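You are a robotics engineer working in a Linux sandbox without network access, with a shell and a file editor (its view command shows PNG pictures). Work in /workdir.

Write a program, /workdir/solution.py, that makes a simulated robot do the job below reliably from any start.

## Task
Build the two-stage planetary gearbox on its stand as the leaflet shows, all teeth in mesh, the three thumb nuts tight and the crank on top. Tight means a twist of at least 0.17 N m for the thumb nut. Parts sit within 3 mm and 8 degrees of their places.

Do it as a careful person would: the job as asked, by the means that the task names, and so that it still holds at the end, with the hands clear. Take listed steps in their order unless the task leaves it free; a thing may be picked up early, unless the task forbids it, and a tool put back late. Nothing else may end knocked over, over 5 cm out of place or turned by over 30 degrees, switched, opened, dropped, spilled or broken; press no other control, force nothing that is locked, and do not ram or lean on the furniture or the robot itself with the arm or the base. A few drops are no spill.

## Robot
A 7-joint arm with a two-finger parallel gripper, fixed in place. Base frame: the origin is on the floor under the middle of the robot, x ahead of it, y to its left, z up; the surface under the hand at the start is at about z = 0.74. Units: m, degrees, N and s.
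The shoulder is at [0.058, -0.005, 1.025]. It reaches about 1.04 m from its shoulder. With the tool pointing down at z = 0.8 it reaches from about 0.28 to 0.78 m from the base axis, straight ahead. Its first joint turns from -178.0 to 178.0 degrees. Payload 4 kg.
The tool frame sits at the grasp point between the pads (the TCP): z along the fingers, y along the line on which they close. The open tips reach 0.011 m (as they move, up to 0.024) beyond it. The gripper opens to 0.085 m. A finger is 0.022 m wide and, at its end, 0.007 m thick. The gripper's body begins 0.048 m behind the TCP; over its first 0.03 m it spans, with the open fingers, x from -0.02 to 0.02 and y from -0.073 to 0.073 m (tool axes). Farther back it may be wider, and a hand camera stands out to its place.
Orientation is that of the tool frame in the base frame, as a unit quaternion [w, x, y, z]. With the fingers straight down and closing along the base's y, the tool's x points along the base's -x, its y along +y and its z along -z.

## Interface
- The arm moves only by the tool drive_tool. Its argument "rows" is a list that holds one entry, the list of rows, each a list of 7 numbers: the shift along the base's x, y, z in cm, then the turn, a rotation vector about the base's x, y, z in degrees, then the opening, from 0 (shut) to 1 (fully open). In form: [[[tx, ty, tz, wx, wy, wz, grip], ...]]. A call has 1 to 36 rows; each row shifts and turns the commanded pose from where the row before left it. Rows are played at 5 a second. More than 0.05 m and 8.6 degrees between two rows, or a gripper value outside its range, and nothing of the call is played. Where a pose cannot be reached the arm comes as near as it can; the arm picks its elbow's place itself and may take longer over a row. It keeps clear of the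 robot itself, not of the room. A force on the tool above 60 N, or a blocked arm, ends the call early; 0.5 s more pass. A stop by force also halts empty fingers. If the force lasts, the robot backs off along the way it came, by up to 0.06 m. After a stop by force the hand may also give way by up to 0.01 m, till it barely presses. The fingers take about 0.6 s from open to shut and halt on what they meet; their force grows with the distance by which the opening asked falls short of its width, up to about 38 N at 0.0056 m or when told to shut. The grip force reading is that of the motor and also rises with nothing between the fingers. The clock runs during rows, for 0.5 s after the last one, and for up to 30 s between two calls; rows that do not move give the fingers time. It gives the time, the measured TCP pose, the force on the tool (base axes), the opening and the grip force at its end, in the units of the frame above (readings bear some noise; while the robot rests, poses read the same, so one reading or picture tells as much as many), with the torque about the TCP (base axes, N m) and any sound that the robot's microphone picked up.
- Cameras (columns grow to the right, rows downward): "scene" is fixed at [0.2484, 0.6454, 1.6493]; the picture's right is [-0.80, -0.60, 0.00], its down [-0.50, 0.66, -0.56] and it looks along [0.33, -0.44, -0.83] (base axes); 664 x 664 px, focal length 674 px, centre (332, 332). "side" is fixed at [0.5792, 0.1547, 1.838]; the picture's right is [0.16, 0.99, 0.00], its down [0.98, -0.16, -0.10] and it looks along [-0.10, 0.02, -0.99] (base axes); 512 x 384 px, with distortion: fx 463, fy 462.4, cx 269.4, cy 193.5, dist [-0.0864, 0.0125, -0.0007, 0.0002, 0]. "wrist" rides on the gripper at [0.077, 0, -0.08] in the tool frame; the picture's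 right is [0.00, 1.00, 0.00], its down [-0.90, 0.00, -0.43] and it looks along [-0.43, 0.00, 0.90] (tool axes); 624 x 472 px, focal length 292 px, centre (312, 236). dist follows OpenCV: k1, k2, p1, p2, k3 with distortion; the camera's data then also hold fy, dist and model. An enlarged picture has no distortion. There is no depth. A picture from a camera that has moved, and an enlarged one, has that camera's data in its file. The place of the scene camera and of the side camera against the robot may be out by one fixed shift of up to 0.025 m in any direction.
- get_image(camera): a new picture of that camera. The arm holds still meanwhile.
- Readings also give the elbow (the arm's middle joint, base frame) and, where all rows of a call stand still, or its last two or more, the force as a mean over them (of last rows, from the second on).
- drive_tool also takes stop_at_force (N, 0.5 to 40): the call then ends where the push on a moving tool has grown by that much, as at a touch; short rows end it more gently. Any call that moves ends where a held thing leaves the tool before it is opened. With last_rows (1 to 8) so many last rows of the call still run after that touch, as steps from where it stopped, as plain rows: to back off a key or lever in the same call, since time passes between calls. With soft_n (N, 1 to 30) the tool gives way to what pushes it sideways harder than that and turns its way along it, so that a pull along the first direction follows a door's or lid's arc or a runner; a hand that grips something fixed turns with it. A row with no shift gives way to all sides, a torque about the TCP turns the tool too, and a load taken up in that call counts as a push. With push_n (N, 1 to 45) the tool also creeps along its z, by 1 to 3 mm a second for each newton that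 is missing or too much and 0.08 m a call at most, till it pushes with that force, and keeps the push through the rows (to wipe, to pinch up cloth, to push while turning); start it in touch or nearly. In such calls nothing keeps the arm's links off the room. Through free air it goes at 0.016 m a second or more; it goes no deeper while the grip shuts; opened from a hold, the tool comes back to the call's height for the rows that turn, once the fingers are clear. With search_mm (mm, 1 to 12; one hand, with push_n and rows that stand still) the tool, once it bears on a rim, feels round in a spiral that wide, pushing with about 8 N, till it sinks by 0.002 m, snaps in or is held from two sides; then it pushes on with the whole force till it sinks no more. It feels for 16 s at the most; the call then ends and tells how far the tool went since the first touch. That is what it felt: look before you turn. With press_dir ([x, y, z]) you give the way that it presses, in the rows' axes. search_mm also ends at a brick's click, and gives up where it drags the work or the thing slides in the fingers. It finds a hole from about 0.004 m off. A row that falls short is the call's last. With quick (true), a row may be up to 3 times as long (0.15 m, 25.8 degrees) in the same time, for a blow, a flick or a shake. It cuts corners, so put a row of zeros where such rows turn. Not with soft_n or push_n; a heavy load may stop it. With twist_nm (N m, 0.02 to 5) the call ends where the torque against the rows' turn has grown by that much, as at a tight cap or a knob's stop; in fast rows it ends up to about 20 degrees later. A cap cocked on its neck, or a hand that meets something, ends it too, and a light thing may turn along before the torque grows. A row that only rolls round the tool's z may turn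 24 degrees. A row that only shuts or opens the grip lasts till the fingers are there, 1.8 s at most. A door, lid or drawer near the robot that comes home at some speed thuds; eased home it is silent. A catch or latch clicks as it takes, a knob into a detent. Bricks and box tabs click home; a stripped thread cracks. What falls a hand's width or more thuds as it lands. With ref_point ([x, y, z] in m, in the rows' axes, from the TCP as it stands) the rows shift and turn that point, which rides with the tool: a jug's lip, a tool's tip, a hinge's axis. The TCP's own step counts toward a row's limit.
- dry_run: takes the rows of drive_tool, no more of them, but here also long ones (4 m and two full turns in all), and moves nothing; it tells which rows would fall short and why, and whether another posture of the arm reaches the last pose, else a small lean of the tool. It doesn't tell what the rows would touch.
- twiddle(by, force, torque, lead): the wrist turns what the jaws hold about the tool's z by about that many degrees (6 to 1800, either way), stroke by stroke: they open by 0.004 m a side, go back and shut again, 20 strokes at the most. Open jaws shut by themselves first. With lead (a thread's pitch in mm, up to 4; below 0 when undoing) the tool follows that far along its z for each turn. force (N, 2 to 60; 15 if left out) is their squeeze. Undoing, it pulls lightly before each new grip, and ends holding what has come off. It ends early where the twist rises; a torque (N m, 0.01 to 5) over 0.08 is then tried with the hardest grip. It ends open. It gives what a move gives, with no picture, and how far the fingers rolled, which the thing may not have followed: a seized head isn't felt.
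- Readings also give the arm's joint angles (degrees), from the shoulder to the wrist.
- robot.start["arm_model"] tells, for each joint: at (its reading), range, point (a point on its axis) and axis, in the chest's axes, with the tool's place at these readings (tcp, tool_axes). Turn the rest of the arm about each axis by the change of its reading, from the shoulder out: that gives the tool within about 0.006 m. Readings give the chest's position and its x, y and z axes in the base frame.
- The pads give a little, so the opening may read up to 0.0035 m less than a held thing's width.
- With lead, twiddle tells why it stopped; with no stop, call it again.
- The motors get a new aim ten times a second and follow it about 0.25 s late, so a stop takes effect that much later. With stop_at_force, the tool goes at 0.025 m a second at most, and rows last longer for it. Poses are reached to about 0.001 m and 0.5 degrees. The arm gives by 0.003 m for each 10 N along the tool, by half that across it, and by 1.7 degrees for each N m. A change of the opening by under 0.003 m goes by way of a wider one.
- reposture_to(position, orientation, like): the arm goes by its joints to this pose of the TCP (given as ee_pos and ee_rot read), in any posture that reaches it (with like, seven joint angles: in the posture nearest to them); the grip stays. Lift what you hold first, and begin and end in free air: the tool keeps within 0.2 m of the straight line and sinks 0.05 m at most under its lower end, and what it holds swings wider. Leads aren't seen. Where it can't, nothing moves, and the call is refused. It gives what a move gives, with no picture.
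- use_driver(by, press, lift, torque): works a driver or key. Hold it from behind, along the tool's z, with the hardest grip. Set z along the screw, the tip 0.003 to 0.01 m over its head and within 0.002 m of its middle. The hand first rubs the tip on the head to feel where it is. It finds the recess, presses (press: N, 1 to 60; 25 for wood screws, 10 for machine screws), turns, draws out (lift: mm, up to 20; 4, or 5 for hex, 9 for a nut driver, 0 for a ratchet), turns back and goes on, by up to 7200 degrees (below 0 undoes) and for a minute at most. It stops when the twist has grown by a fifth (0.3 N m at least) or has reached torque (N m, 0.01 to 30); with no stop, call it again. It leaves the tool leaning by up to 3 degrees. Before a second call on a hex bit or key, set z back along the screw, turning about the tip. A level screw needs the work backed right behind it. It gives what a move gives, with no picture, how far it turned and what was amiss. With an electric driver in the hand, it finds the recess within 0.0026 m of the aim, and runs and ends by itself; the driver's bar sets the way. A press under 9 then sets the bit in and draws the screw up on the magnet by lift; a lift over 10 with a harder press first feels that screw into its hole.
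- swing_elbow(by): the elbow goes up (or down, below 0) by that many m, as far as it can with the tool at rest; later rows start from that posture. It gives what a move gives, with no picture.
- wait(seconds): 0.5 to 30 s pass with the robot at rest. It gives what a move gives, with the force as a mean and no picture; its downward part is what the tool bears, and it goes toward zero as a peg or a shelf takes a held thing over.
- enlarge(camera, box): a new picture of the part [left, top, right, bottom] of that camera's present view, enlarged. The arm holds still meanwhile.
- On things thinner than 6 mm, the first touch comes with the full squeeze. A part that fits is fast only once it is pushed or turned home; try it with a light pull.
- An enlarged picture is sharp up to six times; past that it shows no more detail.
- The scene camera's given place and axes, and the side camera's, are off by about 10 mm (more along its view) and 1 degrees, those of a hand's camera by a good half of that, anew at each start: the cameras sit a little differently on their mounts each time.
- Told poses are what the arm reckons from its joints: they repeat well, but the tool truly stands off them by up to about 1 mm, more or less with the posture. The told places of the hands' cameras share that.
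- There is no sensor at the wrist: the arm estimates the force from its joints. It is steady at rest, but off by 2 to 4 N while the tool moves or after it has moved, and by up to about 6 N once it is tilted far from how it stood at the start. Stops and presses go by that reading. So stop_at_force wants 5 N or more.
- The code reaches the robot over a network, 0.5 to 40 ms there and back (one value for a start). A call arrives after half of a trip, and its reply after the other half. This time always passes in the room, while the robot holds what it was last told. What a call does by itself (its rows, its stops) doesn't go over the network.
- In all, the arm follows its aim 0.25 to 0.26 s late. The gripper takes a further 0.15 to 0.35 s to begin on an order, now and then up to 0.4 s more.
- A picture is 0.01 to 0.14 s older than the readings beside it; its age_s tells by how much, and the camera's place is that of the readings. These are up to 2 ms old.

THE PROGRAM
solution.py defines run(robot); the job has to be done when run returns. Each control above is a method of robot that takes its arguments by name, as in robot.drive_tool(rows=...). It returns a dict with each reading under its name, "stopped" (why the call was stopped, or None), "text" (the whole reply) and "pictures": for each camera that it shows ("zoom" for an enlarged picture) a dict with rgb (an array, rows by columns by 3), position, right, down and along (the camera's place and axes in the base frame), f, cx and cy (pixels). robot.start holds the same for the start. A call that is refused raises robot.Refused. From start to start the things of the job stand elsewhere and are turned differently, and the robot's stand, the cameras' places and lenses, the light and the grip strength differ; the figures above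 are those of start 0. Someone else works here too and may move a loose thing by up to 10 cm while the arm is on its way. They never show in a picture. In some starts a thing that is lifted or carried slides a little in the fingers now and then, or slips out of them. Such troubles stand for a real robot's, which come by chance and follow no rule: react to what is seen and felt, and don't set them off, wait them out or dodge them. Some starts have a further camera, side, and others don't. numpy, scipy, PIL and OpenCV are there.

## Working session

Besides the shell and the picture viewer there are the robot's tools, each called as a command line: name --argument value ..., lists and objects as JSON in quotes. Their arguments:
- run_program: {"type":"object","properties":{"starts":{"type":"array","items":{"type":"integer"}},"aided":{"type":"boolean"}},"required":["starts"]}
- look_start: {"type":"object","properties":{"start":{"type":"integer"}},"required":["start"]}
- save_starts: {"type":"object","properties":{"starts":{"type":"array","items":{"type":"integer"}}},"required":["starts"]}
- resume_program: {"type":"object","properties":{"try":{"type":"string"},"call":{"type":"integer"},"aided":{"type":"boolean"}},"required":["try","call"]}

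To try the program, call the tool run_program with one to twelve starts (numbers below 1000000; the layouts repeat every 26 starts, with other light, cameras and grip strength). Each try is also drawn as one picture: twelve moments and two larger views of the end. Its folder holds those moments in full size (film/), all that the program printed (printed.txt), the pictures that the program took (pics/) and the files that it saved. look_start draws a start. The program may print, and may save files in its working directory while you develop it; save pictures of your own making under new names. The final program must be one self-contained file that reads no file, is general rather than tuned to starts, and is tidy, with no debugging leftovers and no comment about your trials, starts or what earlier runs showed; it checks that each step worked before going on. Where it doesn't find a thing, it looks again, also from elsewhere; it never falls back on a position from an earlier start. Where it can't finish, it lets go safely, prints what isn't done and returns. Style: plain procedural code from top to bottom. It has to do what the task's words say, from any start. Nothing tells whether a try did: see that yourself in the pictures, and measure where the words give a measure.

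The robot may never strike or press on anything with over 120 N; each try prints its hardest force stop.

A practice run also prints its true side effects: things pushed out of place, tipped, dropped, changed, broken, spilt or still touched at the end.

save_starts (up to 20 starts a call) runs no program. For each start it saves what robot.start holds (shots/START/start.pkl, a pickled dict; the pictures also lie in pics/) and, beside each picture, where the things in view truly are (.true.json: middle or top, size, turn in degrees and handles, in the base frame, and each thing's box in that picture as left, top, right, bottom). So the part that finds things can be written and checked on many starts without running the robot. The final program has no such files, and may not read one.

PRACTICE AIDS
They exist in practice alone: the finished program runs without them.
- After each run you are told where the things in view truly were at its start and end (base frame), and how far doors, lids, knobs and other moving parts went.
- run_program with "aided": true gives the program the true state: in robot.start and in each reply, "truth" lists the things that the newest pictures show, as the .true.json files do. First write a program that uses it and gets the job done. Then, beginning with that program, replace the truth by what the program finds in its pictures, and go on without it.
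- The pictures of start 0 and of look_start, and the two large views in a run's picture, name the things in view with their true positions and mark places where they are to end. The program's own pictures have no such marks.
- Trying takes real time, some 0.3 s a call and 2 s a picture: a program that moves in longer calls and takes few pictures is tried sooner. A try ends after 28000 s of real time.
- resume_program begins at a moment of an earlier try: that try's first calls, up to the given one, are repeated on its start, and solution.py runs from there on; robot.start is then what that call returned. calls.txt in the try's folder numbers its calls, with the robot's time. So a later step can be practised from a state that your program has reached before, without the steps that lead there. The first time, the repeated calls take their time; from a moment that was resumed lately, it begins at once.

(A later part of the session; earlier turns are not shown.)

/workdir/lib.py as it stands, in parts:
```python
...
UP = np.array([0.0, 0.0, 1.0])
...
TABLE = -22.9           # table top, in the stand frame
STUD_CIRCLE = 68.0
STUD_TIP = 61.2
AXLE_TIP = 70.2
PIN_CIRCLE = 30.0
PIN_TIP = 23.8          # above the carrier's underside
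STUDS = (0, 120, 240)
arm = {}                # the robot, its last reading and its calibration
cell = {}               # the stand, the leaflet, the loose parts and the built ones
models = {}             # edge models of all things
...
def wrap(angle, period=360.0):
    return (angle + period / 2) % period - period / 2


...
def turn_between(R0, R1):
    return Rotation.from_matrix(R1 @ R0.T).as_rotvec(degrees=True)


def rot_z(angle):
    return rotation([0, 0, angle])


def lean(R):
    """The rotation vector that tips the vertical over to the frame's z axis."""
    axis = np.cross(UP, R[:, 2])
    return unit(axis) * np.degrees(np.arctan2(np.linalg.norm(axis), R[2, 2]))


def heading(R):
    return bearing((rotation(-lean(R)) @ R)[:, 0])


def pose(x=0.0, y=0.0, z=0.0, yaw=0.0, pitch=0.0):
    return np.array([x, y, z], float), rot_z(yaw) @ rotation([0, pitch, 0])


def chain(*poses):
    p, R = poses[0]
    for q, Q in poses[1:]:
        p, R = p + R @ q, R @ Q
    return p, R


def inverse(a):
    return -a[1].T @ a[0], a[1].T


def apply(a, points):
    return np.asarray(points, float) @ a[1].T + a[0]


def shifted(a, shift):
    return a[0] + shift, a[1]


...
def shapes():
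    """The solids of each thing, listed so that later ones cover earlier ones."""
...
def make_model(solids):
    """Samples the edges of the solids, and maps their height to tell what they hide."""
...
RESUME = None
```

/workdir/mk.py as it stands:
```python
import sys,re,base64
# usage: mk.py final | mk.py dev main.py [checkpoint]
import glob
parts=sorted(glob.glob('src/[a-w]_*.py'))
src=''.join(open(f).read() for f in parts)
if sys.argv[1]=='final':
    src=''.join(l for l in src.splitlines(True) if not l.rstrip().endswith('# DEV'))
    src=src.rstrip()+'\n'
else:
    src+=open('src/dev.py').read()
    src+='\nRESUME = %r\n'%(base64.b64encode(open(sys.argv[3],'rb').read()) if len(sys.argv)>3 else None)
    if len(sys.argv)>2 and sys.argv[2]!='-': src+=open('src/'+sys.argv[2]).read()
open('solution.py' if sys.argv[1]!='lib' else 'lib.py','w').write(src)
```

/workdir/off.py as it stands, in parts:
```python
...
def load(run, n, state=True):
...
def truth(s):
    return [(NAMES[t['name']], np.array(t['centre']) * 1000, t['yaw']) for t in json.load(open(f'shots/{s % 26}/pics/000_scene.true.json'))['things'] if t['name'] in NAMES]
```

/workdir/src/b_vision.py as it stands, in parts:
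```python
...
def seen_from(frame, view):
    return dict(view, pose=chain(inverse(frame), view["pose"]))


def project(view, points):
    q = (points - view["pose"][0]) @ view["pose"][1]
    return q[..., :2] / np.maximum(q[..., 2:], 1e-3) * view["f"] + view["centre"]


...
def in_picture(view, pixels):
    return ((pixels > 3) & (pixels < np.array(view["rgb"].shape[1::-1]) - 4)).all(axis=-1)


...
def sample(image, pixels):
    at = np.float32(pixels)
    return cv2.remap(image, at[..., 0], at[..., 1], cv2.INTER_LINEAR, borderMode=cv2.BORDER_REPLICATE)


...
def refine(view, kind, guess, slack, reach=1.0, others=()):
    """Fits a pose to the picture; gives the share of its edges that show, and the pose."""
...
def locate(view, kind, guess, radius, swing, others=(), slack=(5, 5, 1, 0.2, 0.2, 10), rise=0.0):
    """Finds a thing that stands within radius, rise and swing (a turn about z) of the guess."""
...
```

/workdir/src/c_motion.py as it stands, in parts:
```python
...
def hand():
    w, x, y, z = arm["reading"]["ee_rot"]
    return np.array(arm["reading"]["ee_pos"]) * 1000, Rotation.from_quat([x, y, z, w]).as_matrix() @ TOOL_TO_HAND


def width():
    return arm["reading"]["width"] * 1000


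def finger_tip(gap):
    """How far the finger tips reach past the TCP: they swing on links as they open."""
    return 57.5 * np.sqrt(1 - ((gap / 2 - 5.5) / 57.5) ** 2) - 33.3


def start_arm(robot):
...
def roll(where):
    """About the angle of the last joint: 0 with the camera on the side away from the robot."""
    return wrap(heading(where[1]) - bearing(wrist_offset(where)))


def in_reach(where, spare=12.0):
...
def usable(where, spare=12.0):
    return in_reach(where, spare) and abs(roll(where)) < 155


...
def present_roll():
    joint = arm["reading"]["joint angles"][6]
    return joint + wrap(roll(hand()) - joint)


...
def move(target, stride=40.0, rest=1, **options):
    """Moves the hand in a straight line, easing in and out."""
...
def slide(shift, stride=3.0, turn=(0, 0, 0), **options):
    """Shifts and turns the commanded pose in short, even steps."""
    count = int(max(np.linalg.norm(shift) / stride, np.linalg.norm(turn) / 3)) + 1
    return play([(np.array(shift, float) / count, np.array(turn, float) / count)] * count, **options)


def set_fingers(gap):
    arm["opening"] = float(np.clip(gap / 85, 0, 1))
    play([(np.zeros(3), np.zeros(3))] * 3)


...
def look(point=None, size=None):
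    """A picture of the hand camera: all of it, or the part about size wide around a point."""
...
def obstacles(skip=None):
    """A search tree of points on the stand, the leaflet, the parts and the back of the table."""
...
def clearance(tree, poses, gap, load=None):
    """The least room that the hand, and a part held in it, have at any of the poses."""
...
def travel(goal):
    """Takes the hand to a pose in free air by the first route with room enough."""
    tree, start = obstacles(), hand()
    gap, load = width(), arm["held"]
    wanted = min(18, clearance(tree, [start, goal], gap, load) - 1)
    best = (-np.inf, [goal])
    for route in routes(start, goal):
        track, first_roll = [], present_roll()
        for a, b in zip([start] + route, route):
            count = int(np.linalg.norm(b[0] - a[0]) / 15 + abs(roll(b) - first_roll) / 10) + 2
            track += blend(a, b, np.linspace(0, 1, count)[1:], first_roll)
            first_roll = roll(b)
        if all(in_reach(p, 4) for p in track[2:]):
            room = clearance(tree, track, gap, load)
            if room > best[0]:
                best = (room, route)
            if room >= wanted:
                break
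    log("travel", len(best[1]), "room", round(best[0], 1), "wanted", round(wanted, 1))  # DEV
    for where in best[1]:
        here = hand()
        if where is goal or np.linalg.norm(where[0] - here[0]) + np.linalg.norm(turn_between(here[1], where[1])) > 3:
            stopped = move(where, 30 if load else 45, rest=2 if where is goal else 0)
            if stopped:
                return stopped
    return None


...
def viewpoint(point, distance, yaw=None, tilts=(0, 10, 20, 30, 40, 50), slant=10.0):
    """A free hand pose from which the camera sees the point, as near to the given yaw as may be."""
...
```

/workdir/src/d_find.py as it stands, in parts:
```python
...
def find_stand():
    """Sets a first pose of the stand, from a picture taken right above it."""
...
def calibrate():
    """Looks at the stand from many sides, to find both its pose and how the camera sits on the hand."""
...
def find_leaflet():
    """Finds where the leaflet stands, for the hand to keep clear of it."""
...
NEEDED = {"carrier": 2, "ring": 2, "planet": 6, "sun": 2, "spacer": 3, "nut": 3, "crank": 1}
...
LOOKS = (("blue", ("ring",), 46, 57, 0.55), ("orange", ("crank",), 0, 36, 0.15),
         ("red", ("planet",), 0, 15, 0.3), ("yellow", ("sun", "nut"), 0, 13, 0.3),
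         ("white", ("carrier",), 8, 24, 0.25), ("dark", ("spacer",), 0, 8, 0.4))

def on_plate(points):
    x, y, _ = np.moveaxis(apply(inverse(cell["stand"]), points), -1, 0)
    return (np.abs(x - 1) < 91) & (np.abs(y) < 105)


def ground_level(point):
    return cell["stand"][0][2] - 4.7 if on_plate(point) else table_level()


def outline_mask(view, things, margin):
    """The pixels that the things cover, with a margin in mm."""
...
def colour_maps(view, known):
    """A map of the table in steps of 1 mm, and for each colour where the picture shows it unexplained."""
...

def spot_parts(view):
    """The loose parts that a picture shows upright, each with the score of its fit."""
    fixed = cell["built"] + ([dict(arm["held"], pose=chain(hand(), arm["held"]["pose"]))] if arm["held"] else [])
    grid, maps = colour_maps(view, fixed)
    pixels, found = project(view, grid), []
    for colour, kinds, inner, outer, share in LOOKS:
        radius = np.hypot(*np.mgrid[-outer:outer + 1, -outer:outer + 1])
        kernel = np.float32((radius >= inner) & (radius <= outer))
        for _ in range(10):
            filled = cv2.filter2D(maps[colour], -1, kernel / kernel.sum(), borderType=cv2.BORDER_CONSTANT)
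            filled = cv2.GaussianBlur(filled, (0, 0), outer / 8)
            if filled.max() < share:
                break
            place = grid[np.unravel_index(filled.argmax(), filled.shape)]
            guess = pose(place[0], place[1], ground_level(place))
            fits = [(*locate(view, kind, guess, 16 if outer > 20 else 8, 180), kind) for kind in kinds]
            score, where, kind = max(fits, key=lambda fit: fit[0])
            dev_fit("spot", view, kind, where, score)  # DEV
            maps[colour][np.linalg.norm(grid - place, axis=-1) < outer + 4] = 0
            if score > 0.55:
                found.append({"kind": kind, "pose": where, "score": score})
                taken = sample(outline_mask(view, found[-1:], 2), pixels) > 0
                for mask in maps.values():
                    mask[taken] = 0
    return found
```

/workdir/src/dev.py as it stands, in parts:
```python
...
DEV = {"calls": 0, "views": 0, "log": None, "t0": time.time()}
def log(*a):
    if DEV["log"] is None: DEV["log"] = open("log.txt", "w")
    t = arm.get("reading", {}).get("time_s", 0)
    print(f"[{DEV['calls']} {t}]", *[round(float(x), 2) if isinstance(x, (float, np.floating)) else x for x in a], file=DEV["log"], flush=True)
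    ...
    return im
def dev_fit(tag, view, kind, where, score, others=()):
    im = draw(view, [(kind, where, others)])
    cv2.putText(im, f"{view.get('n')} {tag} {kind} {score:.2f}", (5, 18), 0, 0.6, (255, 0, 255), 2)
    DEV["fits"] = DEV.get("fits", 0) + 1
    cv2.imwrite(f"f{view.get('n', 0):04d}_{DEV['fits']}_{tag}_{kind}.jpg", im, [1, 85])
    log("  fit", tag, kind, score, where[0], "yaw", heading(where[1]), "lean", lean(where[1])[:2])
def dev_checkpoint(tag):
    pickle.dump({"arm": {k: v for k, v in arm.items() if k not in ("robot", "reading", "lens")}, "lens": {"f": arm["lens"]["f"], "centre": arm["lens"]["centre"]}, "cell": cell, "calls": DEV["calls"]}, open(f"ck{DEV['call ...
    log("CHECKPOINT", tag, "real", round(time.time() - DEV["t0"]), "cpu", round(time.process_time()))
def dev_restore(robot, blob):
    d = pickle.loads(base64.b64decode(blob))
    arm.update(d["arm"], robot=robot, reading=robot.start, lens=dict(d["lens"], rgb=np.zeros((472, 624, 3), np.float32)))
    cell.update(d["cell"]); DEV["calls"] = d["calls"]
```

```bash
cd /workdir && export OMP_NUM_THREADS=1 OPENBLAS_NUM_THREADS=1 && python3 - <<'E'
p='src/d_find.py'; s=open(p).read()
old=s[s.index('def spot_parts('):]
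new='''def whole_in_picture(view, kind, where):
    return in_picture(view, project(view, apply(where, models[kind]["cloud"]))).mean() > 0.75


def spot_parts(view):
    """The loose parts that a picture shows upright, each with the score of its fit."""
    grid, maps = colour_maps(view, cell["built"] + in_hand())
    pixels, found = project(view, grid), []
    for colour, kinds, inner, outer, share in LOOKS:
        radius = np.hypot(*np.mgrid[-outer - 12:outer + 13, -outer - 12:outer + 13])
        inside, outside = (radius >= inner) & (radius <= outer), np.abs(radius - outer - 9) < 3
        kernel = np.float32(inside / inside.sum() - (colour in ("white", "dark")) * outside / outside.sum())
        for _ in range(10):
            filled = cv2.filter2D(maps[colour], -1, kernel, borderType=cv2.BORDER_CONSTANT)
            filled = cv2.GaussianBlur(filled, (0, 0), outer / 8)
            if filled.max() < share:
                break
            place = grid[np.unravel_index(filled.argmax(), filled.shape)]
            guess = pose(place[0], place[1], ground_level(place))
            fits = [(*locate(view, kind, guess, 16 if outer > 20 else 8, 180), kind) for kind in kinds]
            score, where, kind = max(fits, key=lambda fit: fit[0])
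            dev_fit("spot", view, kind, where, score, quiet=True)  # DEV
            maps[colour][np.linalg.norm(grid - place, axis=-1) < outer + 4] = 0
            if score > 0.66 and whole_in_picture(view, kind, where):
                found.append({"kind": kind, "pose": pose(*where[0], heading(where[1]))})
                taken = sample(outline_mask(view, found[-1:], 2), pixels) > 0
                for mask in maps.values():
                    mask[taken] = 0
    return found


def note_parts(view):
    """Adds the parts in a picture to the list of loose ones, in place of what stood there before."""
    for part in spot_parts(view):
        cell["loose"] = [p for p in cell["loose"] if np.linalg.norm(p["pose"][0] - part["pose"][0]) > 12] + [part]


def look_over(point, turn=0.0):
    """Notes the parts around a point of the table."""
    where = viewpoint(point, 330, heading(cell["stand"][1]) + turn, (10, 20, 30, 40, 50), 12)
    if where is not None and not travel(where):
        note_parts(look(point, 290))


def count(kind):
    return sum(p["kind"] == kind for p in cell["loose"] + cell["built"] + in_hand())


def survey(enough):
    """Looks over the table, and again from elsewhere, until enough() holds."""
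    rounds = ((0, ((20, -170), (110, -350), (-120, -340), (-120, -110), (-120, 110), (-120, 330), (110, 330), (20, 170))),
              (70, ((160, 250), (0, 430), (-90, 220), (-150, 0), (0, 0), (-90, -220), (0, -470), (160, -260))),
              (-70, ((170, -450), (0, -280), (-180, -480), (-200, -200), (-200, 200), (-180, 450), (0, 280), (170, 450))))
    for turn, points in rounds:
        for x, y in points:
            if enough():
                return True
            look_over(apply(cell["stand"], [x, y, TABLE]), turn)
    return enough()
'''
s=s.replace(old,new)
s=s.replace('("white", ("carrier",), 8, 24, 0.25), ("dark", ("spacer",), 0, 8, 0.4))','("white", ("carrier",), 8, 30, 0.15), ("dark", ("spacer",), 0, 8, 0.33))')
open(p,'w').write(s)

p='src/c_motion.py'; s=open(p).read()
s=s.replace('''def finger_tip(gap):''','''def in_hand():
    """The held part, if any, as a list of things with their present pose."""
    return [dict(arm["held"], pose=chain(hand(), arm["held"]["pose"]))] if arm["held"] else []


def finger_tip(gap):''')
s=s.replace('''def set_fingers(gap):
    arm["opening"] = float(np.clip(gap / 85, 0, 1))
    play([(np.zeros(3), np.zeros(3))] * 3)
''','''def settle(target):
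    """Moves to a pose, and corrects for what the arm falls short of it."""
    for _ in range(3):
        stopped = move(target, 15.0)
        if stopped or (np.linalg.norm(hand()[0] - target[0]) < 0.4
                       and np.linalg.norm(turn_between(hand()[1], target[1])) < 0.4):
            break
    return stopped


def set_fingers(gap):
    arm["opening"] = float(np.clip(gap / 85, 0, 1))
    play([(np.zeros(3), np.zeros(3))] * 3)
''')
s=s.replace('''    gap, load = width(), arm["held"]
''','''    gap, load = max(width(), 85 * arm["opening"]), arm["held"]
''')
open(p,'w').write(s)
p='src/dev.py'; s=open(p).read()
s=s.replace('''def dev_fit(tag, view, kind, where, score, others=()):
''','''def dev_fit(tag, view, kind, where, score, others=(), quiet=False):
    if quiet and score < 0.5: return
''')
open(p,'w').write(s)
E
cat > src/e_handle.py <<'E'


# ---------------------------------------------------------------- taking parts up

# The width between the pads, and the height of the finger tips over the part's underside.
GRIPS = {"planet": (15, 12.5), "sun": (14, 22.8), "spacer": (15, 6), "nut": (24.5, 5),
         "carrier": (14, 1.5), "ring": (14.6, 1.5), "crank": (26, 1.5)}
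APPROACH = 60.0


def grip_places(kind):
    """Where the fingers may close on a part, as poses in its frame."""
    if kind == "carrier":
        return [chain(pose(yaw=a), pose(24.5, yaw=turn)) for a in STUDS for turn in (0, 180)]
    if kind == "ring":
        return [chain(pose(yaw=a + b), pose(49.7, yaw=turn)) for a in STUDS for b in (-30, 30) for turn in (-90, 90)]
    return [pose(yaw=a) for a in range(0, 360, {"sun": 60, "crank": 180}.get(kind, 15))]


def grip_pose(kind, place, tilt, offset):
    """The hand's pose in the part's frame; a tilted hand has the pads' lowest corner on the part."""
    gap, height = GRIPS[kind]
    corner = pose(offset - 11 * (1 - tilt / 45), 0, height, pitch=-tilt)
    return chain(place, corner, pose(11, 0, finger_tip(gap)))


def backed_off(where, distance):
    return chain(where, pose(z=distance))


def plan_grip(part):
    """The easiest way to take a part, upright if that is within reach and has room; or None."""
    kind, tree, options = part["kind"], obstacles(part), []
    for tilt in (0, 15, 25, 35, 45, 52):
        for place in grip_places(kind):
            for offset in (0, -5, 5) if kind in ("spacer", "nut") and tilt == 0 else (0,):
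                grip = grip_pose(kind, place, tilt, offset)
                goal = chain(part["pose"], grip)
                if all(usable(p) for p in (goal, backed_off(goal, APPROACH), shifted(goal, APPROACH * UP))):
                    effort = abs(roll(goal) - present_roll()) / 30 + abs(roll(goal)) / 30
                    options.append((tilt + 40 * (tilt > 0) + abs(offset) + effort, grip, goal, tilt))
    best = None
    for effort, grip, goal, tilt in sorted(options, key=lambda option: option[0]):
        if best and effort > best["cost"]:
            break
        track = [backed_off(goal, d) for d in (0, 7, 15, 25, 40, APPROACH)] + [shifted(goal, d * UP) for d in (20, 50)]
        for play in (5, 3):
            room = clearance(tree, track, GRIPS[kind][0] + 2 * play)
            cost = effort + 2 * (5 - play) + 3 * max(0, 7 - room) + 10 * max(0, 3 - room)
            if room > 0.5 and (not best or cost < best["cost"]):
                best = {"part": part, "grip": grip, "gap": GRIPS[kind][0] + 2 * play, "tilt": tilt, "cost": cost}
                best["room"] = room  # DEV
    return best


def holding():
    """Whether the part is still between the fingers."""
    if arm["held"] and not -5 < width() - GRIPS[arm["held"]["kind"]][0] < 3:
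        log("LOST", arm["held"]["kind"], width(), hand()[0])  # DEV
        arm["held"] = None
    return arm["held"] is not None


def forget(part):
    cell["loose"] = [p for p in cell["loose"] if p is not part]


def pick(plan):
    """Takes a close look at a part, grips it and lifts it."""
    part, kind = plan["part"], plan["part"]["kind"]
    arm["opening"] = plan["gap"] / 85
    if travel(backed_off(chain(part["pose"], plan["grip"]), APPROACH)):
        return False
    view = look(part["pose"][0] + 8 * UP, 2 * models[kind]["span"] + 36)
    score, seen = locate(view, kind, part["pose"], 8, 12, slack=(5, 5, 0.3, 0.05, 0.05, 10), rise=1)
    dev_fit("close", view, kind, seen, score)  # DEV
    log("   moved", seen[0] - part["pose"][0], "level", seen[0][2] - ground_level(seen[0]))  # DEV
    if score < 0.6:
        forget(part)
        look_over(part["pose"][0])
        return False
    part["pose"] = pose(*seen[0], heading(seen[1]))
    goal = chain(part["pose"], plan["grip"])
    stopped = settle(backed_off(goal, models[kind]["height"] + 6 - GRIPS[kind][1] + 6))
    stopped = stopped or slide(goal[0] - hand()[0], 4, stop_at_force=8)
    if stopped:
        move(backed_off(goal, APPROACH))
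        return False
    log("   at grip", apply(inverse(goal), hand()[0]), turn_between(goal[1], hand()[1]))  # DEV
    where = chain(inverse(hand()), part["pose"])
    set_fingers(0)
    where[0][1] = inverse(plan["grip"])[0][1]
    arm["held"] = {"kind": kind, "pose": where}
    log("   gripped", width(), arm["reading"]["contact_force"])  # DEV
    if not holding():
        set_fingers(plan["gap"])
        move(backed_off(goal, APPROACH))
        return False
    forget(part)
    move(shifted(hand(), APPROACH * UP), 15)
    return holding()


def measure_held(view):
    """Finds how the part sits between the fingers now."""
    kind, before = arm["held"]["kind"], arm["held"]["pose"]
    view = seen_from(hand(), view)
    score, seen = refine(view, kind, before, (0.5, 0.3, 0.2, 0.5, 0.5, 3), 1.2)
    free = refine(view, kind, seen, (5, 5, 5, 5, 5, 5), 0.6)  # DEV
    dev_fit("held", view, kind, seen, score)  # DEV
    log("   in hand", seen[0] - before[0], turn_between(before[1], seen[1]), "free", free[0], free[1][0] - before[0], turn_between(before[1], free[1][1]))  # DEV
    arm["held"]["pose"] = seen
    return score > 0.5


def hand_for(place):
    """The hand's pose that has the held part at this place."""
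    return chain(place, inverse(arm["held"]["pose"]))


def best_turn(place, period, rise, tree):
    """Of the turns of a place that come to the same, the one that the hand reaches with most room."""
    gap, options = GRIPS[arm["held"]["kind"]][0] + 6, []
    for turn in np.arange(0, 360, period):
        goal = hand_for((place[0], rot_z(turn) @ place[1]))
        if usable(goal, 5) and usable(shifted(goal, rise * UP), 5):
            room = clearance(tree, [shifted(goal, d * UP) for d in np.arange(0, rise, 8)], gap)
            effort = abs(roll(goal) - present_roll()) / 60 + abs(roll(goal)) / 60
            options.append((effort + 4 * max(0, 8 - room), room, turn))
    return min(options) if options else (np.inf, -np.inf, 0)


def let_go(rise):
    """Opens the fingers a little and draws them up."""
    set_fingers(GRIPS[arm["held"]["kind"]][0] + 6)
    arm["held"] = None
    slide(rise * UP, 10)


def free_places(kind):
    """Places on the table, nearest first, where a part has room and the upright hand reaches it."""
    tree, size = obstacles(), models[kind]["span"]
    x, y = (g.ravel() for g in np.meshgrid(np.arange(-240, 80, 15.0), np.arange(-480, 480, 15.0)))
    points = apply(cell["stand"], np.c_[x, y, np.full(len(x), TABLE)])
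    room = tree.query(points + 10 * UP)[0] - size
    points = [(np.linalg.norm(p - hand()[0]) + 15 * max(0, 35 - r), *p) for p, r in zip(points, room)
              if r > 8 and not on_plate(p) and cv2.pointPolygonTest(cell["field"], (p[0], p[1]), True) > size / 2
              and in_reach(pose(*(p + (APPROACH + 50) * UP)), 45)]
    return [pose(*p[1:]) for p in sorted(points)]


def set_aside():
    """Stands the held part on a free place of the table."""
    kind, tree = arm["held"]["kind"], obstacles()
    for place in free_places(kind)[:60]:
        _, room, turn = best_turn(place, 20, APPROACH, tree)
        if room > 7:
            place = place[0], rot_z(turn)
            break
    else:
        return False
    log("set aside at", apply(inverse(cell["stand"]), place[0]))  # DEV
    if travel(shifted(hand_for(place), 30 * UP)) or not holding():
        return False
    measure_held(look(in_hand()[0]["pose"][0] + 8 * UP, 2 * models[kind]["span"] + 30))
    move(shifted(hand_for(place), 8 * UP), 15)
    slide(-8.5 * UP, 1.5, stop_at_force=6)
    if not holding():
        return False
    cell["loose"].append({"kind": kind, "pose": place})
    let_go(APPROACH)
    return True


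def fetch(kind):
    """Gets a part of this kind into the upright hand; one that is out of its reach is first brought nearer."""
    for _ in range(8):
        plans = [plan for plan in (plan_grip(p) for p in cell["loose"] if p["kind"] == kind) if plan]
        if not plans:
            cell["loose"] = [p for p in cell["loose"] if p["kind"] != kind]
            if not survey(lambda: any(p["kind"] == kind for p in cell["loose"])):
                return False
            continue
        plan = min(plans, key=lambda option: option["cost"])
        log("PICK", kind, apply(inverse(cell["stand"]), plan["part"]["pose"][0]), "tilt", plan["tilt"], "gap", plan["gap"], "room", plan["room"], "cost", plan["cost"])  # DEV
        if pick(plan):
            if plan["tilt"] == 0:
                return True
            set_aside()
    return False
E
cat > src/f_build.py <<'E'


# ---------------------------------------------------------------- building

def leaflet_steps():
    """Each part in the leaflet's order: its place in the stand frame, the tip it goes over and its symmetry."""
    def step(kind, radius, angle, z, yaw, tip, period):
        return {"kind": kind, "tip": tip, "period": period, "place": pose(*(rot_z(angle)[:2, 0] * radius), z, yaw)}

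    steps = []
    for carrier, ring, sun in ((0, 8, 7.5), (29, 37.8, 37.35)):
        steps.append(step("carrier", 0, 0, carrier, 60, AXLE_TIP, 120))
        steps.append(step("ring", 0, 0, ring, 0, STUD_TIP, 120))
        steps += [step("planet", PIN_CIRCLE, a + 60, carrier + 7.5, 15, carrier + PIN_TIP, 30) for a in STUDS]
        steps.append(step("sun", 0, 0, sun, 0, AXLE_TIP, 60))
        steps += [step("nut" if carrier else "spacer", STUD_CIRCLE, a, ring + 9.8, 0, STUD_TIP, 15) for a in STUDS]
    return steps + [step("crank", 0, 0, 58.85, -90, AXLE_TIP, 360)]


def last_built(kind):
    return next((p for p in reversed(cell["built"]) if p["kind"] == kind), None)


def turned_by(part):
    """How far a built part is turned from the leaflet's picture."""
    step = part["step"]
    return wrap(heading(part["pose"][1]) - heading(cell["stand"][1] @ step["place"][1]), step["period"])


def see_stand(view):
    """The stand's pose as this picture has it, which takes out the arm's error in this posture."""
    others = cell["built"] + in_hand()
    score, seen = refine(view, "stand", cell["stand"], (1, 1, 0.5, 0.02, 0.02, 0.1), 1.5, others)
    dev_fit("base", view, "stand", seen, score, others)  # DEV
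    log("   stand off", seen[0] - cell["stand"][0], turn_between(cell["stand"][1], seen[1]))  # DEV
    return pose(*seen[0], heading(seen[1])) if score > 0.5 else cell["stand"]


def see_built(view, part, radius=2.0, swing=4.0):
    """Updates the pose of a part on the stand; gives the score of the fit."""
    others = [p for p in cell["built"] if p is not part] + in_hand() + [{"kind": "stand", "pose": cell["stand"]}]
    score, seen = locate(view, part["kind"], part["pose"], radius, swing, others, (2, 2, 1, 0.5, 0.5, 5), radius)
    dev_fit("built", view, part["kind"], seen, score, others)  # DEV
    if score > 0.5:
        part["pose"] = seen
    return score


def seat(step, stand, view):
    """Where the part has to go as things stand now, and how far that is turned from the leaflet's picture."""
    place, kind, turn = chain(stand, step["place"]), step["kind"], 0.0
    carrier, sun = last_built("carrier"), last_built("sun")
    if kind in ("planet", "sun"):
        see_built(view, carrier)
        turn = turned_by(carrier) * (-2 if kind == "planet" else 4)
    if kind == "planet":
        pins = apply(carrier["pose"], [(*rot_z(a)[:2, 0] * PIN_CIRCLE, PIN_TIP - 4) for a in STUDS])
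        place[0][:2] = pins[np.linalg.norm(pins - place[0], axis=1).argmin(), :2]
    if kind in ("carrier", "crank") and sun:
        turn = turned_by(sun)
    return place, wrap(turn, 60)


def thread_on(step):
    """Lowers the held part onto its place."""
    kind = step["kind"]
    place = chain(cell["stand"], step["place"])
    entry = step["tip"] - step["place"][0][2]
    above = max(AXLE_TIP + 14 - step["place"][0][2], entry + 25)
    _, room, turn = best_turn(place, step["period"], above, obstacles())
    goal = hand_for((place[0], rot_z(turn) @ place[1]))
    log("PLACE", kind, "room", room, "roll", roll(goal), "heading", wrap(heading(goal[1]) - heading(cell["stand"][1])))  # DEV
    if travel(shifted(goal, above * UP)) or not holding():
        return False
    for attempt in range(4):
        if abs(hand()[0][2] - goal[0][2] - entry - 25) > 3:
            move(shifted(goal, (entry + 25) * UP), 15, rest=2)
        if not holding():
            return False
        view = look(place[0] + (entry + 15) * UP, 170 if kind == "ring" else 120)
        measure_held(view)
        place, phase = seat(step, see_stand(view), view)
        goal = hand_for((place[0], rot_z(turn + phase) @ place[1]))
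        settle(shifted(goal, (entry + 3) * UP))
        log("   above", hand()[0] - goal[0], turn_between(goal[1], hand()[1]), "phase", phase, arm["reading"]["contact_force"])  # DEV
        stopped = slide(-9 * UP, 2, stop_at_force=12) or slide((goal[0] - hand()[0]) * UP, 3, stop_at_force=12)
        log("   down", hand()[0] - goal[0], turn_between(goal[1], hand()[1]), arm["reading"]["contact_force"], arm["reading"]["ft_torque"])  # DEV
        if not holding():
            return False
        if hand()[0][2] - goal[0][2] < 1.5 or kind == "nut":
            if kind != "planet" and abs(phase) > 1.5:
                slide(np.zeros(3), turn=-phase * UP, twist_nm=0.3,
                      ref_point=list((in_hand()[0]["pose"][0] - hand()[0]) / 1000))
            return True
        slide((goal[0][2] + entry + 25 - hand()[0][2]) * UP, 6)
    return False


def check_seated(part):
    """Looks whether a part that was let go sits at its place."""
    view = look(part["pose"][0] + 8 * UP, 170 if part["kind"] == "ring" else 120)
    stand = see_stand(view)
    score = see_built(view, part)
    error = apply(inverse(stand), part["pose"][0]) - part["step"]["place"][0]
    log("SEATED", part["kind"], score, error, "turn", turned_by(part), "lean", np.linalg.norm(lean(part["pose"][1])))  # DEV
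    return score > 0.5 and abs(error[2]) < 2 and np.linalg.norm(error) < 3


def install(step):
    for _ in range(4):
        if not (holding() or fetch(step["kind"])):
            return False
        if thread_on(step):
            part = dict(in_hand()[0], step=step)
            let_go(max(45, AXLE_TIP + 12 - step["place"][0][2] - GRIPS[step["kind"]][1]))
            cell["built"].append(part)
            check_seated(part)
            return True
    return False
E
cat > src/x_build.py <<'E'


LAST = 15
def run(robot):
    models.update({kind: make_model(solids) for kind, solids in shapes().items()})
    try:
        if RESUME:
            dev_restore(robot, RESUME)
        else:
            cell.update(loose=[], built=[])
            start_arm(robot)
            log(find_stand())
            log(calibrate())
            find_leaflet()
            log("survey", survey(lambda: all(count(k) >= n for k, n in NEEDED.items())), {k: count(k) for k in NEEDED})
            corners = apply(cell["stand"], [(x, y, 0) for x in (-90, 90) for y in (-105, 105)])
            cell["field"] = cv2.convexHull(np.float32([p[:2] for p in [*corners, *(p["pose"][0] for p in cell["loose"])]]))
            dev_checkpoint('survey')
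        for step in leaflet_steps()[len(cell["built"]):LAST]:
            if not install(step):
                print("failed", step["kind"]); break
            dev_checkpoint(step["kind"])
    except Exception:
        log(traceback.format_exc()); print(traceback.format_exc()[-600:])
E
python3 mk.py lib && cat > tmp/t.py <<'E'
import sys; sys.path.insert(0,'.')
from off import *
for s in map(int,sys.argv[1:]):
    run=f'runs/006_start{s}'; T=truth(s); t0=time.time(); loose=[]
    for n in range(20,35,2):
        v=load(run,n); cell['loose']=loose
        note_parts(v); loose=cell['loose']
    print(s,{k:count(k) for k in NEEDED},round(time.time()-t0,1))
    t0=time.time()
    print([(p['kind'][:3],*([pl['tilt'],pl['gap'],round(pl['room'])] if pl else [None])) for p in loose for pl in [plan_grip(p)]],round(time.time()-t0,1))
E
python3 tmp/t.py 0 5 > tmp/o1 & python3 tmp/t.py 7 10; wait; cat tmp/o1
```

```text
7 {'carrier': 2, 'ring': 2, 'planet': 6, 'sun': 2, 'spacer': 3, 'nut': 3, 'crank': 1} 23.1
[('car', 0, 24, 31), ('pla', 0, 25, 42), ('spa', 0, 25, 20), ('nut', 0, 34.5, 35), ('nut', 0, 34.5, 20), ('cra', 0, 36, 31), ('sun', 0, 24, 52), ('spa', 0, 25, 26), ('spa', 0, 25, 27), ('pla', 45, 25, 29), ('rin', 0, 24.6, 25), ('pla', 15, 25, 42), ('pla', 35, 25, 38), ('nut', 0, 34.5, 9), ('car', 0, 24, 15), ('rin', 0, 24.6, 31), ('pla', 0, 25, 36), ('pla', 0, 25, 6), ('sun', 0, 24, 52)] 0.9
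10 {'carrier': 2, 'ring': 2, 'planet': 6, 'sun': 2, 'spacer': 3, 'nut': 3, 'crank': 1} 19.7
[('pla', 25, 25, 13), ('sun', 15, 24, 52), ('car', 15, 24, 31), ('pla', 0, 25, 23), ('nut', 0, 34.5, 28), ('nut', 0, 34.5, 11), ('car', 0, 24, 31), ('rin', 0, 24.6, 10), ('cra', 0, 36, 31), ('pla', 0, 25, 18), ('pla', 15, 25, 10), ('pla', 0, 25, 39), ('sun', 0, 24, 52), ('spa', 0, 25, 35), ('rin', 0, 24.6, 31), ('pla', 0, 25, 22), ('nut', 0, 34.5, 12), ('spa', 0, 25, 15), ('spa', 0, 25, 4)] 1.6
0 {'carrier': 2, 'ring': 2, 'planet': 6, 'sun': 2, 'spacer': 3, 'nut': 3, 'crank': 1} 22.4
[('sun', 0, 24, 52), ('pla', 0, 25, 42), ('pla', 0, 25, 15), ('pla', 0, 25, 15), ('nut', 0, 34.5, 15), ('cra', 0, 36, 31), ('car', 0, 24, 31), ('pla', 35, 25, 12), ('pla', 25, 25, 40), ('pla', 25, 25, 40), ('rin', 0, 24.6, 31), ('sun', 15, 24, 31), ('spa', 0, 25, 7), ('spa', 0, 25, 22), ('rin', 0, 24.6, 22), ('nut', 0, 34.5, 31), ('nut', 0, 34.5, 8), ('car', 0, 24, 31), ('spa', None)] 2.5
5 {'carrier': 2, 'ring': 2, 'planet': 6, 'sun': 2, 'spacer': 3, 'nut': 3, 'crank': 1} 22.7
[('pla', 0, 25, 42), ('sun', 25, 24, 46), ('nut', 15, 34.5, 35), ('nut', 0, 34.5, 35), ('car', 0, 24, 31), ('car', 0, 24, 31), ('pla', 0, 25, 26), ('spa', 0, 25, 19), ('spa', 0, 25, 20), ('rin', 0, 24.6, 25), ('pla', 0, 25, 42), ('sun', 15, 24, 19), ('cra', 0, 36, 31), ('pla', 0, 25, 25), ('nut', 0, 34.5, 34), ('spa', 0, 25, 30), ('rin', 0, 24.6, 31), ('pla', 0, 25, 30), ('pla', 0, 25, 29)] 1.0
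```

```bash
cd /workdir && python3 mk.py dev x_build.py
```

```text
(no output)
```

run_program --starts '[7]'

```text
start 7: the program ran to its end; ended at 560 s after 375 calls; force stops 0; side effects: none; picture: runs/007_start7/film.png
truly, at the start (base frame, m): planet gear middle [0.55, 0.579, 0.75], turned -81.0 degrees; planet gear middle [0.691, 0.587, 0.75], turned 78.0 degrees; planet gear middle [0.792, 0.576, 0.75], turned 134.0 degrees; planet carrier middle [0.511, 0.409, 0.752], turned 2.0 degrees; sun gear middle [0.424, 0.606, 0.755], turned -100.0 degrees; ring gear middle [0.64, 0.451, 0.745], turned 10.0 degrees; planet gear middle [0.461, 0.011, 0.75], turned -108.0 degrees; planet gear middle [0.65, -0.04, 0.75], turned -5.0 degrees; planet gear middle [0.749, 0.022, 0.75], turned 152.0 degrees; planet carrier middle [0.662, -0.125, 0.752], turned 18.0 degrees; sun gear middle [0.498, -0.076, 0.755], turned -69.0 degrees; ring gear middle [0.604, 0.084, 0.745], turned -101.0 degrees; spacer middle [0.433, 0.429, 0.75], turned -153.0 degrees; spacer middle [0.424, 0.486, 0.75], turned 55.0 degrees; spacer middle [0.454, 0.154, 0.75], turned 12.0 degrees; crank middle [0.493, 0.501, 0.757], turned 116.0 degrees
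truly, at the end (base frame, m): planet gear middle [0.63, 0.296, 0.811], turned -74.0 degrees; planet gear middle [0.585, 0.27, 0.811], turned 17.0 degrees; planet gear middle [0.63, 0.244, 0.811], turned 44.0 degrees; planet carrier middle [0.619, 0.263, 0.805], turned 30.0 degrees; sun gear middle [0.615, 0.27, 0.816], turned -120.0 degrees; ring gear middle [0.61, 0.278, 0.806], turned 30.0 degrees; planet gear middle [0.585, 0.27, 0.781], turned -132.0 degrees; planet gear middle [0.63, 0.296, 0.781], turned 77.0 degrees; planet gear middle [0.63, 0.243, 0.781], turned 166.0 degrees; planet carrier middle [0.619, 0.263, 0.775], turned 29.0 degrees; sun gear middle [0.615, 0.27, 0.786], turned 29.0 degrees; ring gear middle [0.625, 0.27, 0.776], turned -90.0 degrees; spacer middle [0.581, 0.329, 0.791], turned 115.0 degrees; spacer middle [0.581, 0.211, 0.791], turned 113.0 degrees; spacer middle [0.683, 0.27, 0.791], turned -20.0 degrees; crank middle [0.493, 0.501, 0.757], turned 116.0 degrees
```

```bash
cd /workdir && grep -v 'fit spot\|travel' runs/007_start7/log.txt | cut -c1-210 | head -120
```

```text
[2 3.5]   fit stand stand 0.91 [626.38 265.17 756.  ] yaw -0.33 lean [ 0.2  -0.16]
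[2 3.5] True
[4 7.7]   fit cal stand 0.92 [623.4  278.45 756.68] yaw -0.37 lean [0.43 0.29]
[6 11.0]   fit cal stand 0.89 [625.39 262.49 760.12] yaw -0.32 lean [-0.16 -0.05]
[8 13.9]   fit cal stand 0.89 [615.54 270.42 762.37] yaw -0.44 lean [0.04 0.19]
[10 17.5]   fit cal stand 0.93 [614.94 269.84 762.56] yaw -0.06 lean [0.02 0.17]
[12 20.1]   fit cal stand 0.94 [615.76 269.34 762.  ] yaw -0.36 lean [0.13 0.15]
[14 23.6]   fit cal stand 0.9 [615.14 269.69 762.02] yaw -0.33 lean [ 0.09 -0.02]
[16 26.6]   fit cal stand 0.94 [615.7  270.02 762.93] yaw -0.4 lean [0.07 0.21]
[18 30.1]   fit cal stand 0.93 [615.16 270.03 762.31] yaw -0.54 lean [ 0.   -0.05]
[18 30.1] calibration [ -8.62  -3.9   -8.17  -0.29  -0.48   0.12 -11.13   4.61   6.51  -0.37] median 0.46 [615.26 269.78 762.52] -0.7
[18 30.1] True
[20 34.8]   fit leaflet leaflet 1.0 [751.24 288.87 741.48] yaw -1.63 lean [ 0.04 -0.73]
[36 70.2] survey True {'carrier': 2, 'ring': 2, 'planet': 6, 'sun': 2, 'spacer': 3, 'nut': 3, 'crank': 1}
[36 70.2] CHECKPOINT survey real 88 cpu 30
[36 70.2] PICK carrier [  49.11 -386.18  -22.9 ] tilt 0 gap 24 room 30.85 cost 1.44
[38 78.9]   fit close carrier 0.96 [ 659.96 -118.03  739.68] yaw 46.87 lean [0. 0.]
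[38 78.9]    moved [ 0.33 -1.06  0.06] level 0.06
[41 83.8]    at grip [-0.06  0.26  0.24] [0.   0.   0.16]
[42 85.3]    gripped 14.0 [-0.6, 0.4, 1.0]
[43 87.2] PLACE carrier room 0.29 roll -27.49 heading 0.16
[45 91.1]   fit held carrier 0.92 [ 24.68  -0.55 -25.61] yaw 59.84 lean [-0.05  0.2 ]
[45 91.1]    in hand [ 0.12 -0.55  0.31] [-0.05  0.2   0.  ] free 0.91 [ 0.3  -0.53  0.66] [ 0.09  0.18 -0.07]
[45 91.1]   fit base stand 0.89 [615.47 269.66 762.74] yaw -0.65 lean [0. 0.]
[45 91.1]    stand off [ 0.22 -0.13  0.22] [0.   0.   0.05]
[48 94.4]    above [-1.01 -0.29 73.83] [-0.28 -0.14  0.49] phase 0.0 [-0.2, 0.0, 0.1]
[50 100.8]    down [-0.61 -0.29  0.73] [-0.28 -0.14  0.38] [0.2, 0.7, 1.4] [-0.08, 0.0, 0.05]
[53 104.8]   fit base stand 0.96 [615.21 269.75 762.59] yaw -0.67 lean [0. 0.]
[53 104.8]    stand off [-0.04 -0.03  0.07] [0.   0.   0.04]
[53 104.8]   fit built carrier 0.96 [614.89 269.34 762.95] yaw 59.61 lean [-0.02  0.04]
[53 104.8] SEATED carrier 0.96 [-0.32 -0.42  0.36] turn 0.31 lean 0.04
[53 104.8] CHECKPOINT carrier real 120 cpu 31
[53 104.8] PICK ring [ -18.59 -183.52  -22.61] tilt 0 gap 24.6 room 31.17 cost 0.91
[56 108.3]   fit close ring 0.93 [595.18  85.79 740.17] yaw -11.35 lean [0. 0.]
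[56 108.3]    moved [ 0.77 -0.71  0.26] level 0.55
[60 113.7]    at grip [-0.04  0.75  0.06] [ 0.14  0.22 -0.01]
[61 115.3]    gripped 14.8 [0.9, -0.2, 0.8]
[62 117.2] PLACE ring room -5.37 roll -22.25 heading -0.01
[66 122.7]   fit held ring 0.92 [ -0.22  48.9  -26.02] yaw -0.43 lean [-0.25 -0.28]
[66 122.7]    in hand [-0.36 -0.8  -0.21] [-0.16 -0.04 -0.44] free 0.91 [-0.37 -0.81 -0.26] [-0.13 -0.06 -0.44]
[66 122.7]   fit base stand 0.95 [615.69 270.08 762.82] yaw -0.65 lean [0. 0.]
[66 122.7]    stand off [0.44 0.3  0.3 ] [0.   0.   0.05]
[67 124.4]    above [ 0.06 -0.17 56.37] [-0.14  0.18 -0.12] phase 0.0 [-0.5, -0.6, 0.1]
[69 129.6]    down [ 0.46 -0.57  0.27] [-0.25  0.18 -0.12] [-1.2, 0.9, 3.7] [-0.26, -0.07, 0.06]
[72 133.2]   fit base stand 0.92 [615.72 269.98 762.83] yaw -0.67 lean [0.01 0.  ]
[72 133.2]    stand off [0.46 0.19 0.31] [0.01 0.   0.03]
[72 133.2]   fit built ring 0.94 [616.2  269.58 771.22] yaw -0.78 lean [-0.03  0.07]
[72 133.2] SEATED ring 0.94 [ 0.49 -0.39  0.4 ] turn -0.07 lean 0.07
[72 133.2] CHECKPOINT ring real 150 cpu 33
[72 133.2] PICK planet [  39.15 -308.26  -23.14] tilt 0 gap 25 room 41.65 cost 0.73
[74 136.1]   fit close planet 0.89 [649.71 -39.79 739.17] yaw -5.35 lean [ 0. -0.]
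[74 136.1]    moved [-0.91 -0.85 -0.21] level -0.45
[78 141.3]    at grip [ 0.89  0.07 -0.33] [-0.01 -0.11  0.19]
[79 142.8]    gripped 14.8 [-0.9, -0.3, 1.3]
[80 144.7] PLACE planet room 1.85 roll 47.1 heading 75.19
[85 153.5]   fit held planet 0.39 [ -1.24   0.04 -36.27] yaw -0.3 lean [-0.    0.03]
[85 153.5]    in hand [-0.28  0.04  0.06] [ 0.   -0.08 -0.11] free 0.43 [0.63 0.36 0.98] [ 0.68 -1.03 -0.39]
[85 153.5]   fit base stand 0.89 [614.92 269.89 762.86] yaw -0.67 lean [-0.    0.01]
[85 153.5]    stand off [-0.33  0.11  0.34] [-0.    0.01  0.03]
[85 153.5]   fit built carrier 0.96 [614.51 269.41 763.12] yaw 59.74 lean [-0.06  0.02]
[88 156.9]    above [-0.81 -0.7  18.47] [-0.17 -0.38  0.16] phase -0.89 [0.2, -0.4, 0.6]
[90 159.7]    down [-0.51 -0.2   0.37] [-0.01 -0.41  0.16] [0.1, 0.7, 2.1] [-0.04, -0.13, 0.12]
[93 163.3]   fit base stand 0.86 [614.49 270.01 762.56] yaw -0.67 lean [0.   0.01]
[93 163.3]    stand off [-0.77  0.22  0.04] [0.   0.01 0.03]
[93 163.3]   fit built planet 0.84 [629.8  294.91 770.92] yaw 73.69 lean [ 0.03 -0.18]
[93 163.3] SEATED planet 0.84 [ 0.02 -0.9   0.86] turn -0.61 lean 0.19
[93 163.3] CHECKPOINT planet real 182 cpu 35
[93 163.3] PICK planet [-153.23 -260.08  -23.07] tilt 0 gap 25 room 41.72 cost 1.55
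[97 168.6]   fit close planet 0.87 [461.    10.73 738.84] yaw 11.6 lean [0. 0.]
[97 168.6]    moved [ 2.16 -0.88 -0.61] level -0.78
[101 173.7]    at grip [-0.09  0.04  0.4 ] [ 0.19 -0.17 -0.13]
[102 175.2]    gripped 14.4 [-1.1, -0.8, 2.2]
[103 177.1] PLACE planet room 2.53 roll -13.05 heading 14.87
[108 184.0]   fit held planet 0.81 [  0.23  -0.79 -36.88] yaw -30.75 lean [0.29 0.14]
[108 184.0]    in hand [ 0.3  -0.79  0.18] [ 0.31 -0.11 -0.88] free 0.83 [ 0.91 -0.83  1.14] [ 0.03  0.18 -0.52]
[108 184.0]   fit base stand 0.91 [615.35 269.44 763.  ] yaw -0.68 lean [0.   0.01]
[108 184.0]    stand off [ 0.1  -0.35  0.48] [0.   0.01 0.02]
[108 184.0]   fit built carrier 0.96 [614.87 268.95 763.13] yaw 58.31 lean [0.01 0.17]
[111 187.4]    above [-0.05  0.44 18.63] [ 0.24  0.22 -0.12] phase 1.97 [-0.8, -0.9, 1.3]
[113 190.2]    down [-0.95  0.04 -0.37] [ 0.12  0.21 -0.12] [-2.5, 0.4, 0.7] [-0.09, -0.52, -0.07]
[116 193.7]   fit base stand 0.89 [615.23 269.6  762.56] yaw -0.68 lean [0.   0.01]
[116 193.7]    stand off [-0.03 -0.19  0.04] [0.   0.01 0.03]
[116 193.7]   fit built planet 0.91 [585.36 270.7  770.55] yaw -14.2 lean [0.1  0.19]
[116 193.7] SEATED planet 0.91 [0.13 0.75 0.5 ] turn 1.5 lean 0.21
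[116 193.7] CHECKPOINT planet real 214 cpu 37
[116 193.7] PICK planet [ 138.6  -245.71  -23.17] tilt 0 gap 25 room 16.78 cost 4.68
[119 199.1]   fit close planet 0.93 [749.44  22.69 738.79] yaw 1.48 lean [0. 0.]
[119 199.1]    moved [-1.39  0.3  -0.55] level -0.83
[123 204.1]    at grip [-0.65 -0.06  0.24] [-0.02  0.16  0.1 ]
[124 205.8]    gripped 14.8 [1.6, 0.5, 1.7]
[125 207.7] PLACE planet room 3.11 roll -83.79 heading -59.9
[128 212.5]   fit held planet 0.9 [  0.78   0.67 -36.87] yaw 75.0 lean [ 0.04 -0.  ]
[128 212.5]    in hand [0.11 0.67 0.03] [-0.12  0.02  0.1 ] free 0.9 [0.24 0.75 0.22] [ 0.05  0.07 -0.07]
[128 212.5]   fit base stand 0.93 [616.13 270.11 762.66] yaw -0.69 lean [0. 0.]
[128 212.5]    stand off [0.87 0.33 0.14] [0.   0.   0.02]
[128 212.5]   fit built carrier 0.0 [614.87 268.95 763.13] yaw 54.35 lean [0.03 0.17]
[131 215.9]    above [ 0.3   0.34 18.47] [-0.18  0.08 -0.2 ] phase 1.97 [0.2, 0.3, -0.1]
[133 218.7]    down [0.9  0.24 0.47] [-0.08  0.02 -0.2 ] [0.6, 1.2, 2.4] [0.13, -0.12, -0.03]
[136 222.3]   fit base stand 0.92 [615.77 270.05 762.4 ] yaw -0.7 lean [0. 0.]
[136 222.3]    stand off [ 0.52  0.26 -0.11] [0.   0.   0.01]
[136 222.3]   fit built planet 0.82 [629.49 242.46 770.28] yaw 16.99 lean [0.01 0.05]
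[136 222.3] SEATED planet 0.82 [-0.95 -1.44  0.38] turn 2.7 lean 0.05
[136 222.3] CHECKPOINT planet real 247 cpu 38
[136 222.3] PICK sun [-112.57 -347.3   -23.18] tilt 0 gap 24 room 51.86 cost 2.73
[138 225.3]   fit close sun 0.94 [498.81 -76.09 740.07] yaw 20.0 lean [0.01 0.01]
[138 225.3]    moved [0.38 0.02 0.73] level 0.45
[142 230.4]    at grip [-0.12  0.28  0.15] [-0.22  0.08  0.01]
[143 231.9]    gripped 14.0 [-1.1, 1.4, 0.4]
[144 233.8] PLACE sun room 5.67 roll 33.33 heading 60.01
[146 237.7]   fit held sun 0.37 [ -0.37  -0.38 -46.99] yaw 60.05 lean [ 0.15 -0.39]
[146 237.7]    in hand [-0.42 -0.38  0.14] [-0.07 -0.47  0.06] free 0.88 [-1.62 -0.89 -0.33] [ 0.07 -0.01 -0.09]
[146 237.7]   fit base stand 0.83 [615.25 269.71 762.67] yaw -0.64 lean [0. 0.]
[146 237.7]    stand off [-0.01 -0.08  0.15] [0.   0.   0.06]
[146 237.7]   fit built carrier 0.81 [615.52 269.24 763.13] yaw 56.72 lean [0.   0.09]
[149 241.4]    above [ 0.78  0.45 65.75] [-0.28 -0.07 -0.23] phase -10.31 [-0.5, -1.1, 1.3]
[151 247.2]    down [0.38 0.65 1.05] [-0.07  0.02 -0.23] [-2.3, 1.3, 3.7] [0.12, -0.15, -0.06]
[155 252.3]   fit base stand 0.88 [615.15 269.83 762.58] yaw -0.68 lean [0.01 0.01]
[155 252.3]    stand off [-0.11  0.04  0.06] [0.01 0.01 0.02]
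[155 252.3]   fit built sun 0.87 [615.32 269.47 770.67] yaw 118.68 lean [0.01 0.13]
[155 252.3] SEATED sun 0.87 [ 0.17 -0.35  0.59] turn -0.61 lean 0.13
```

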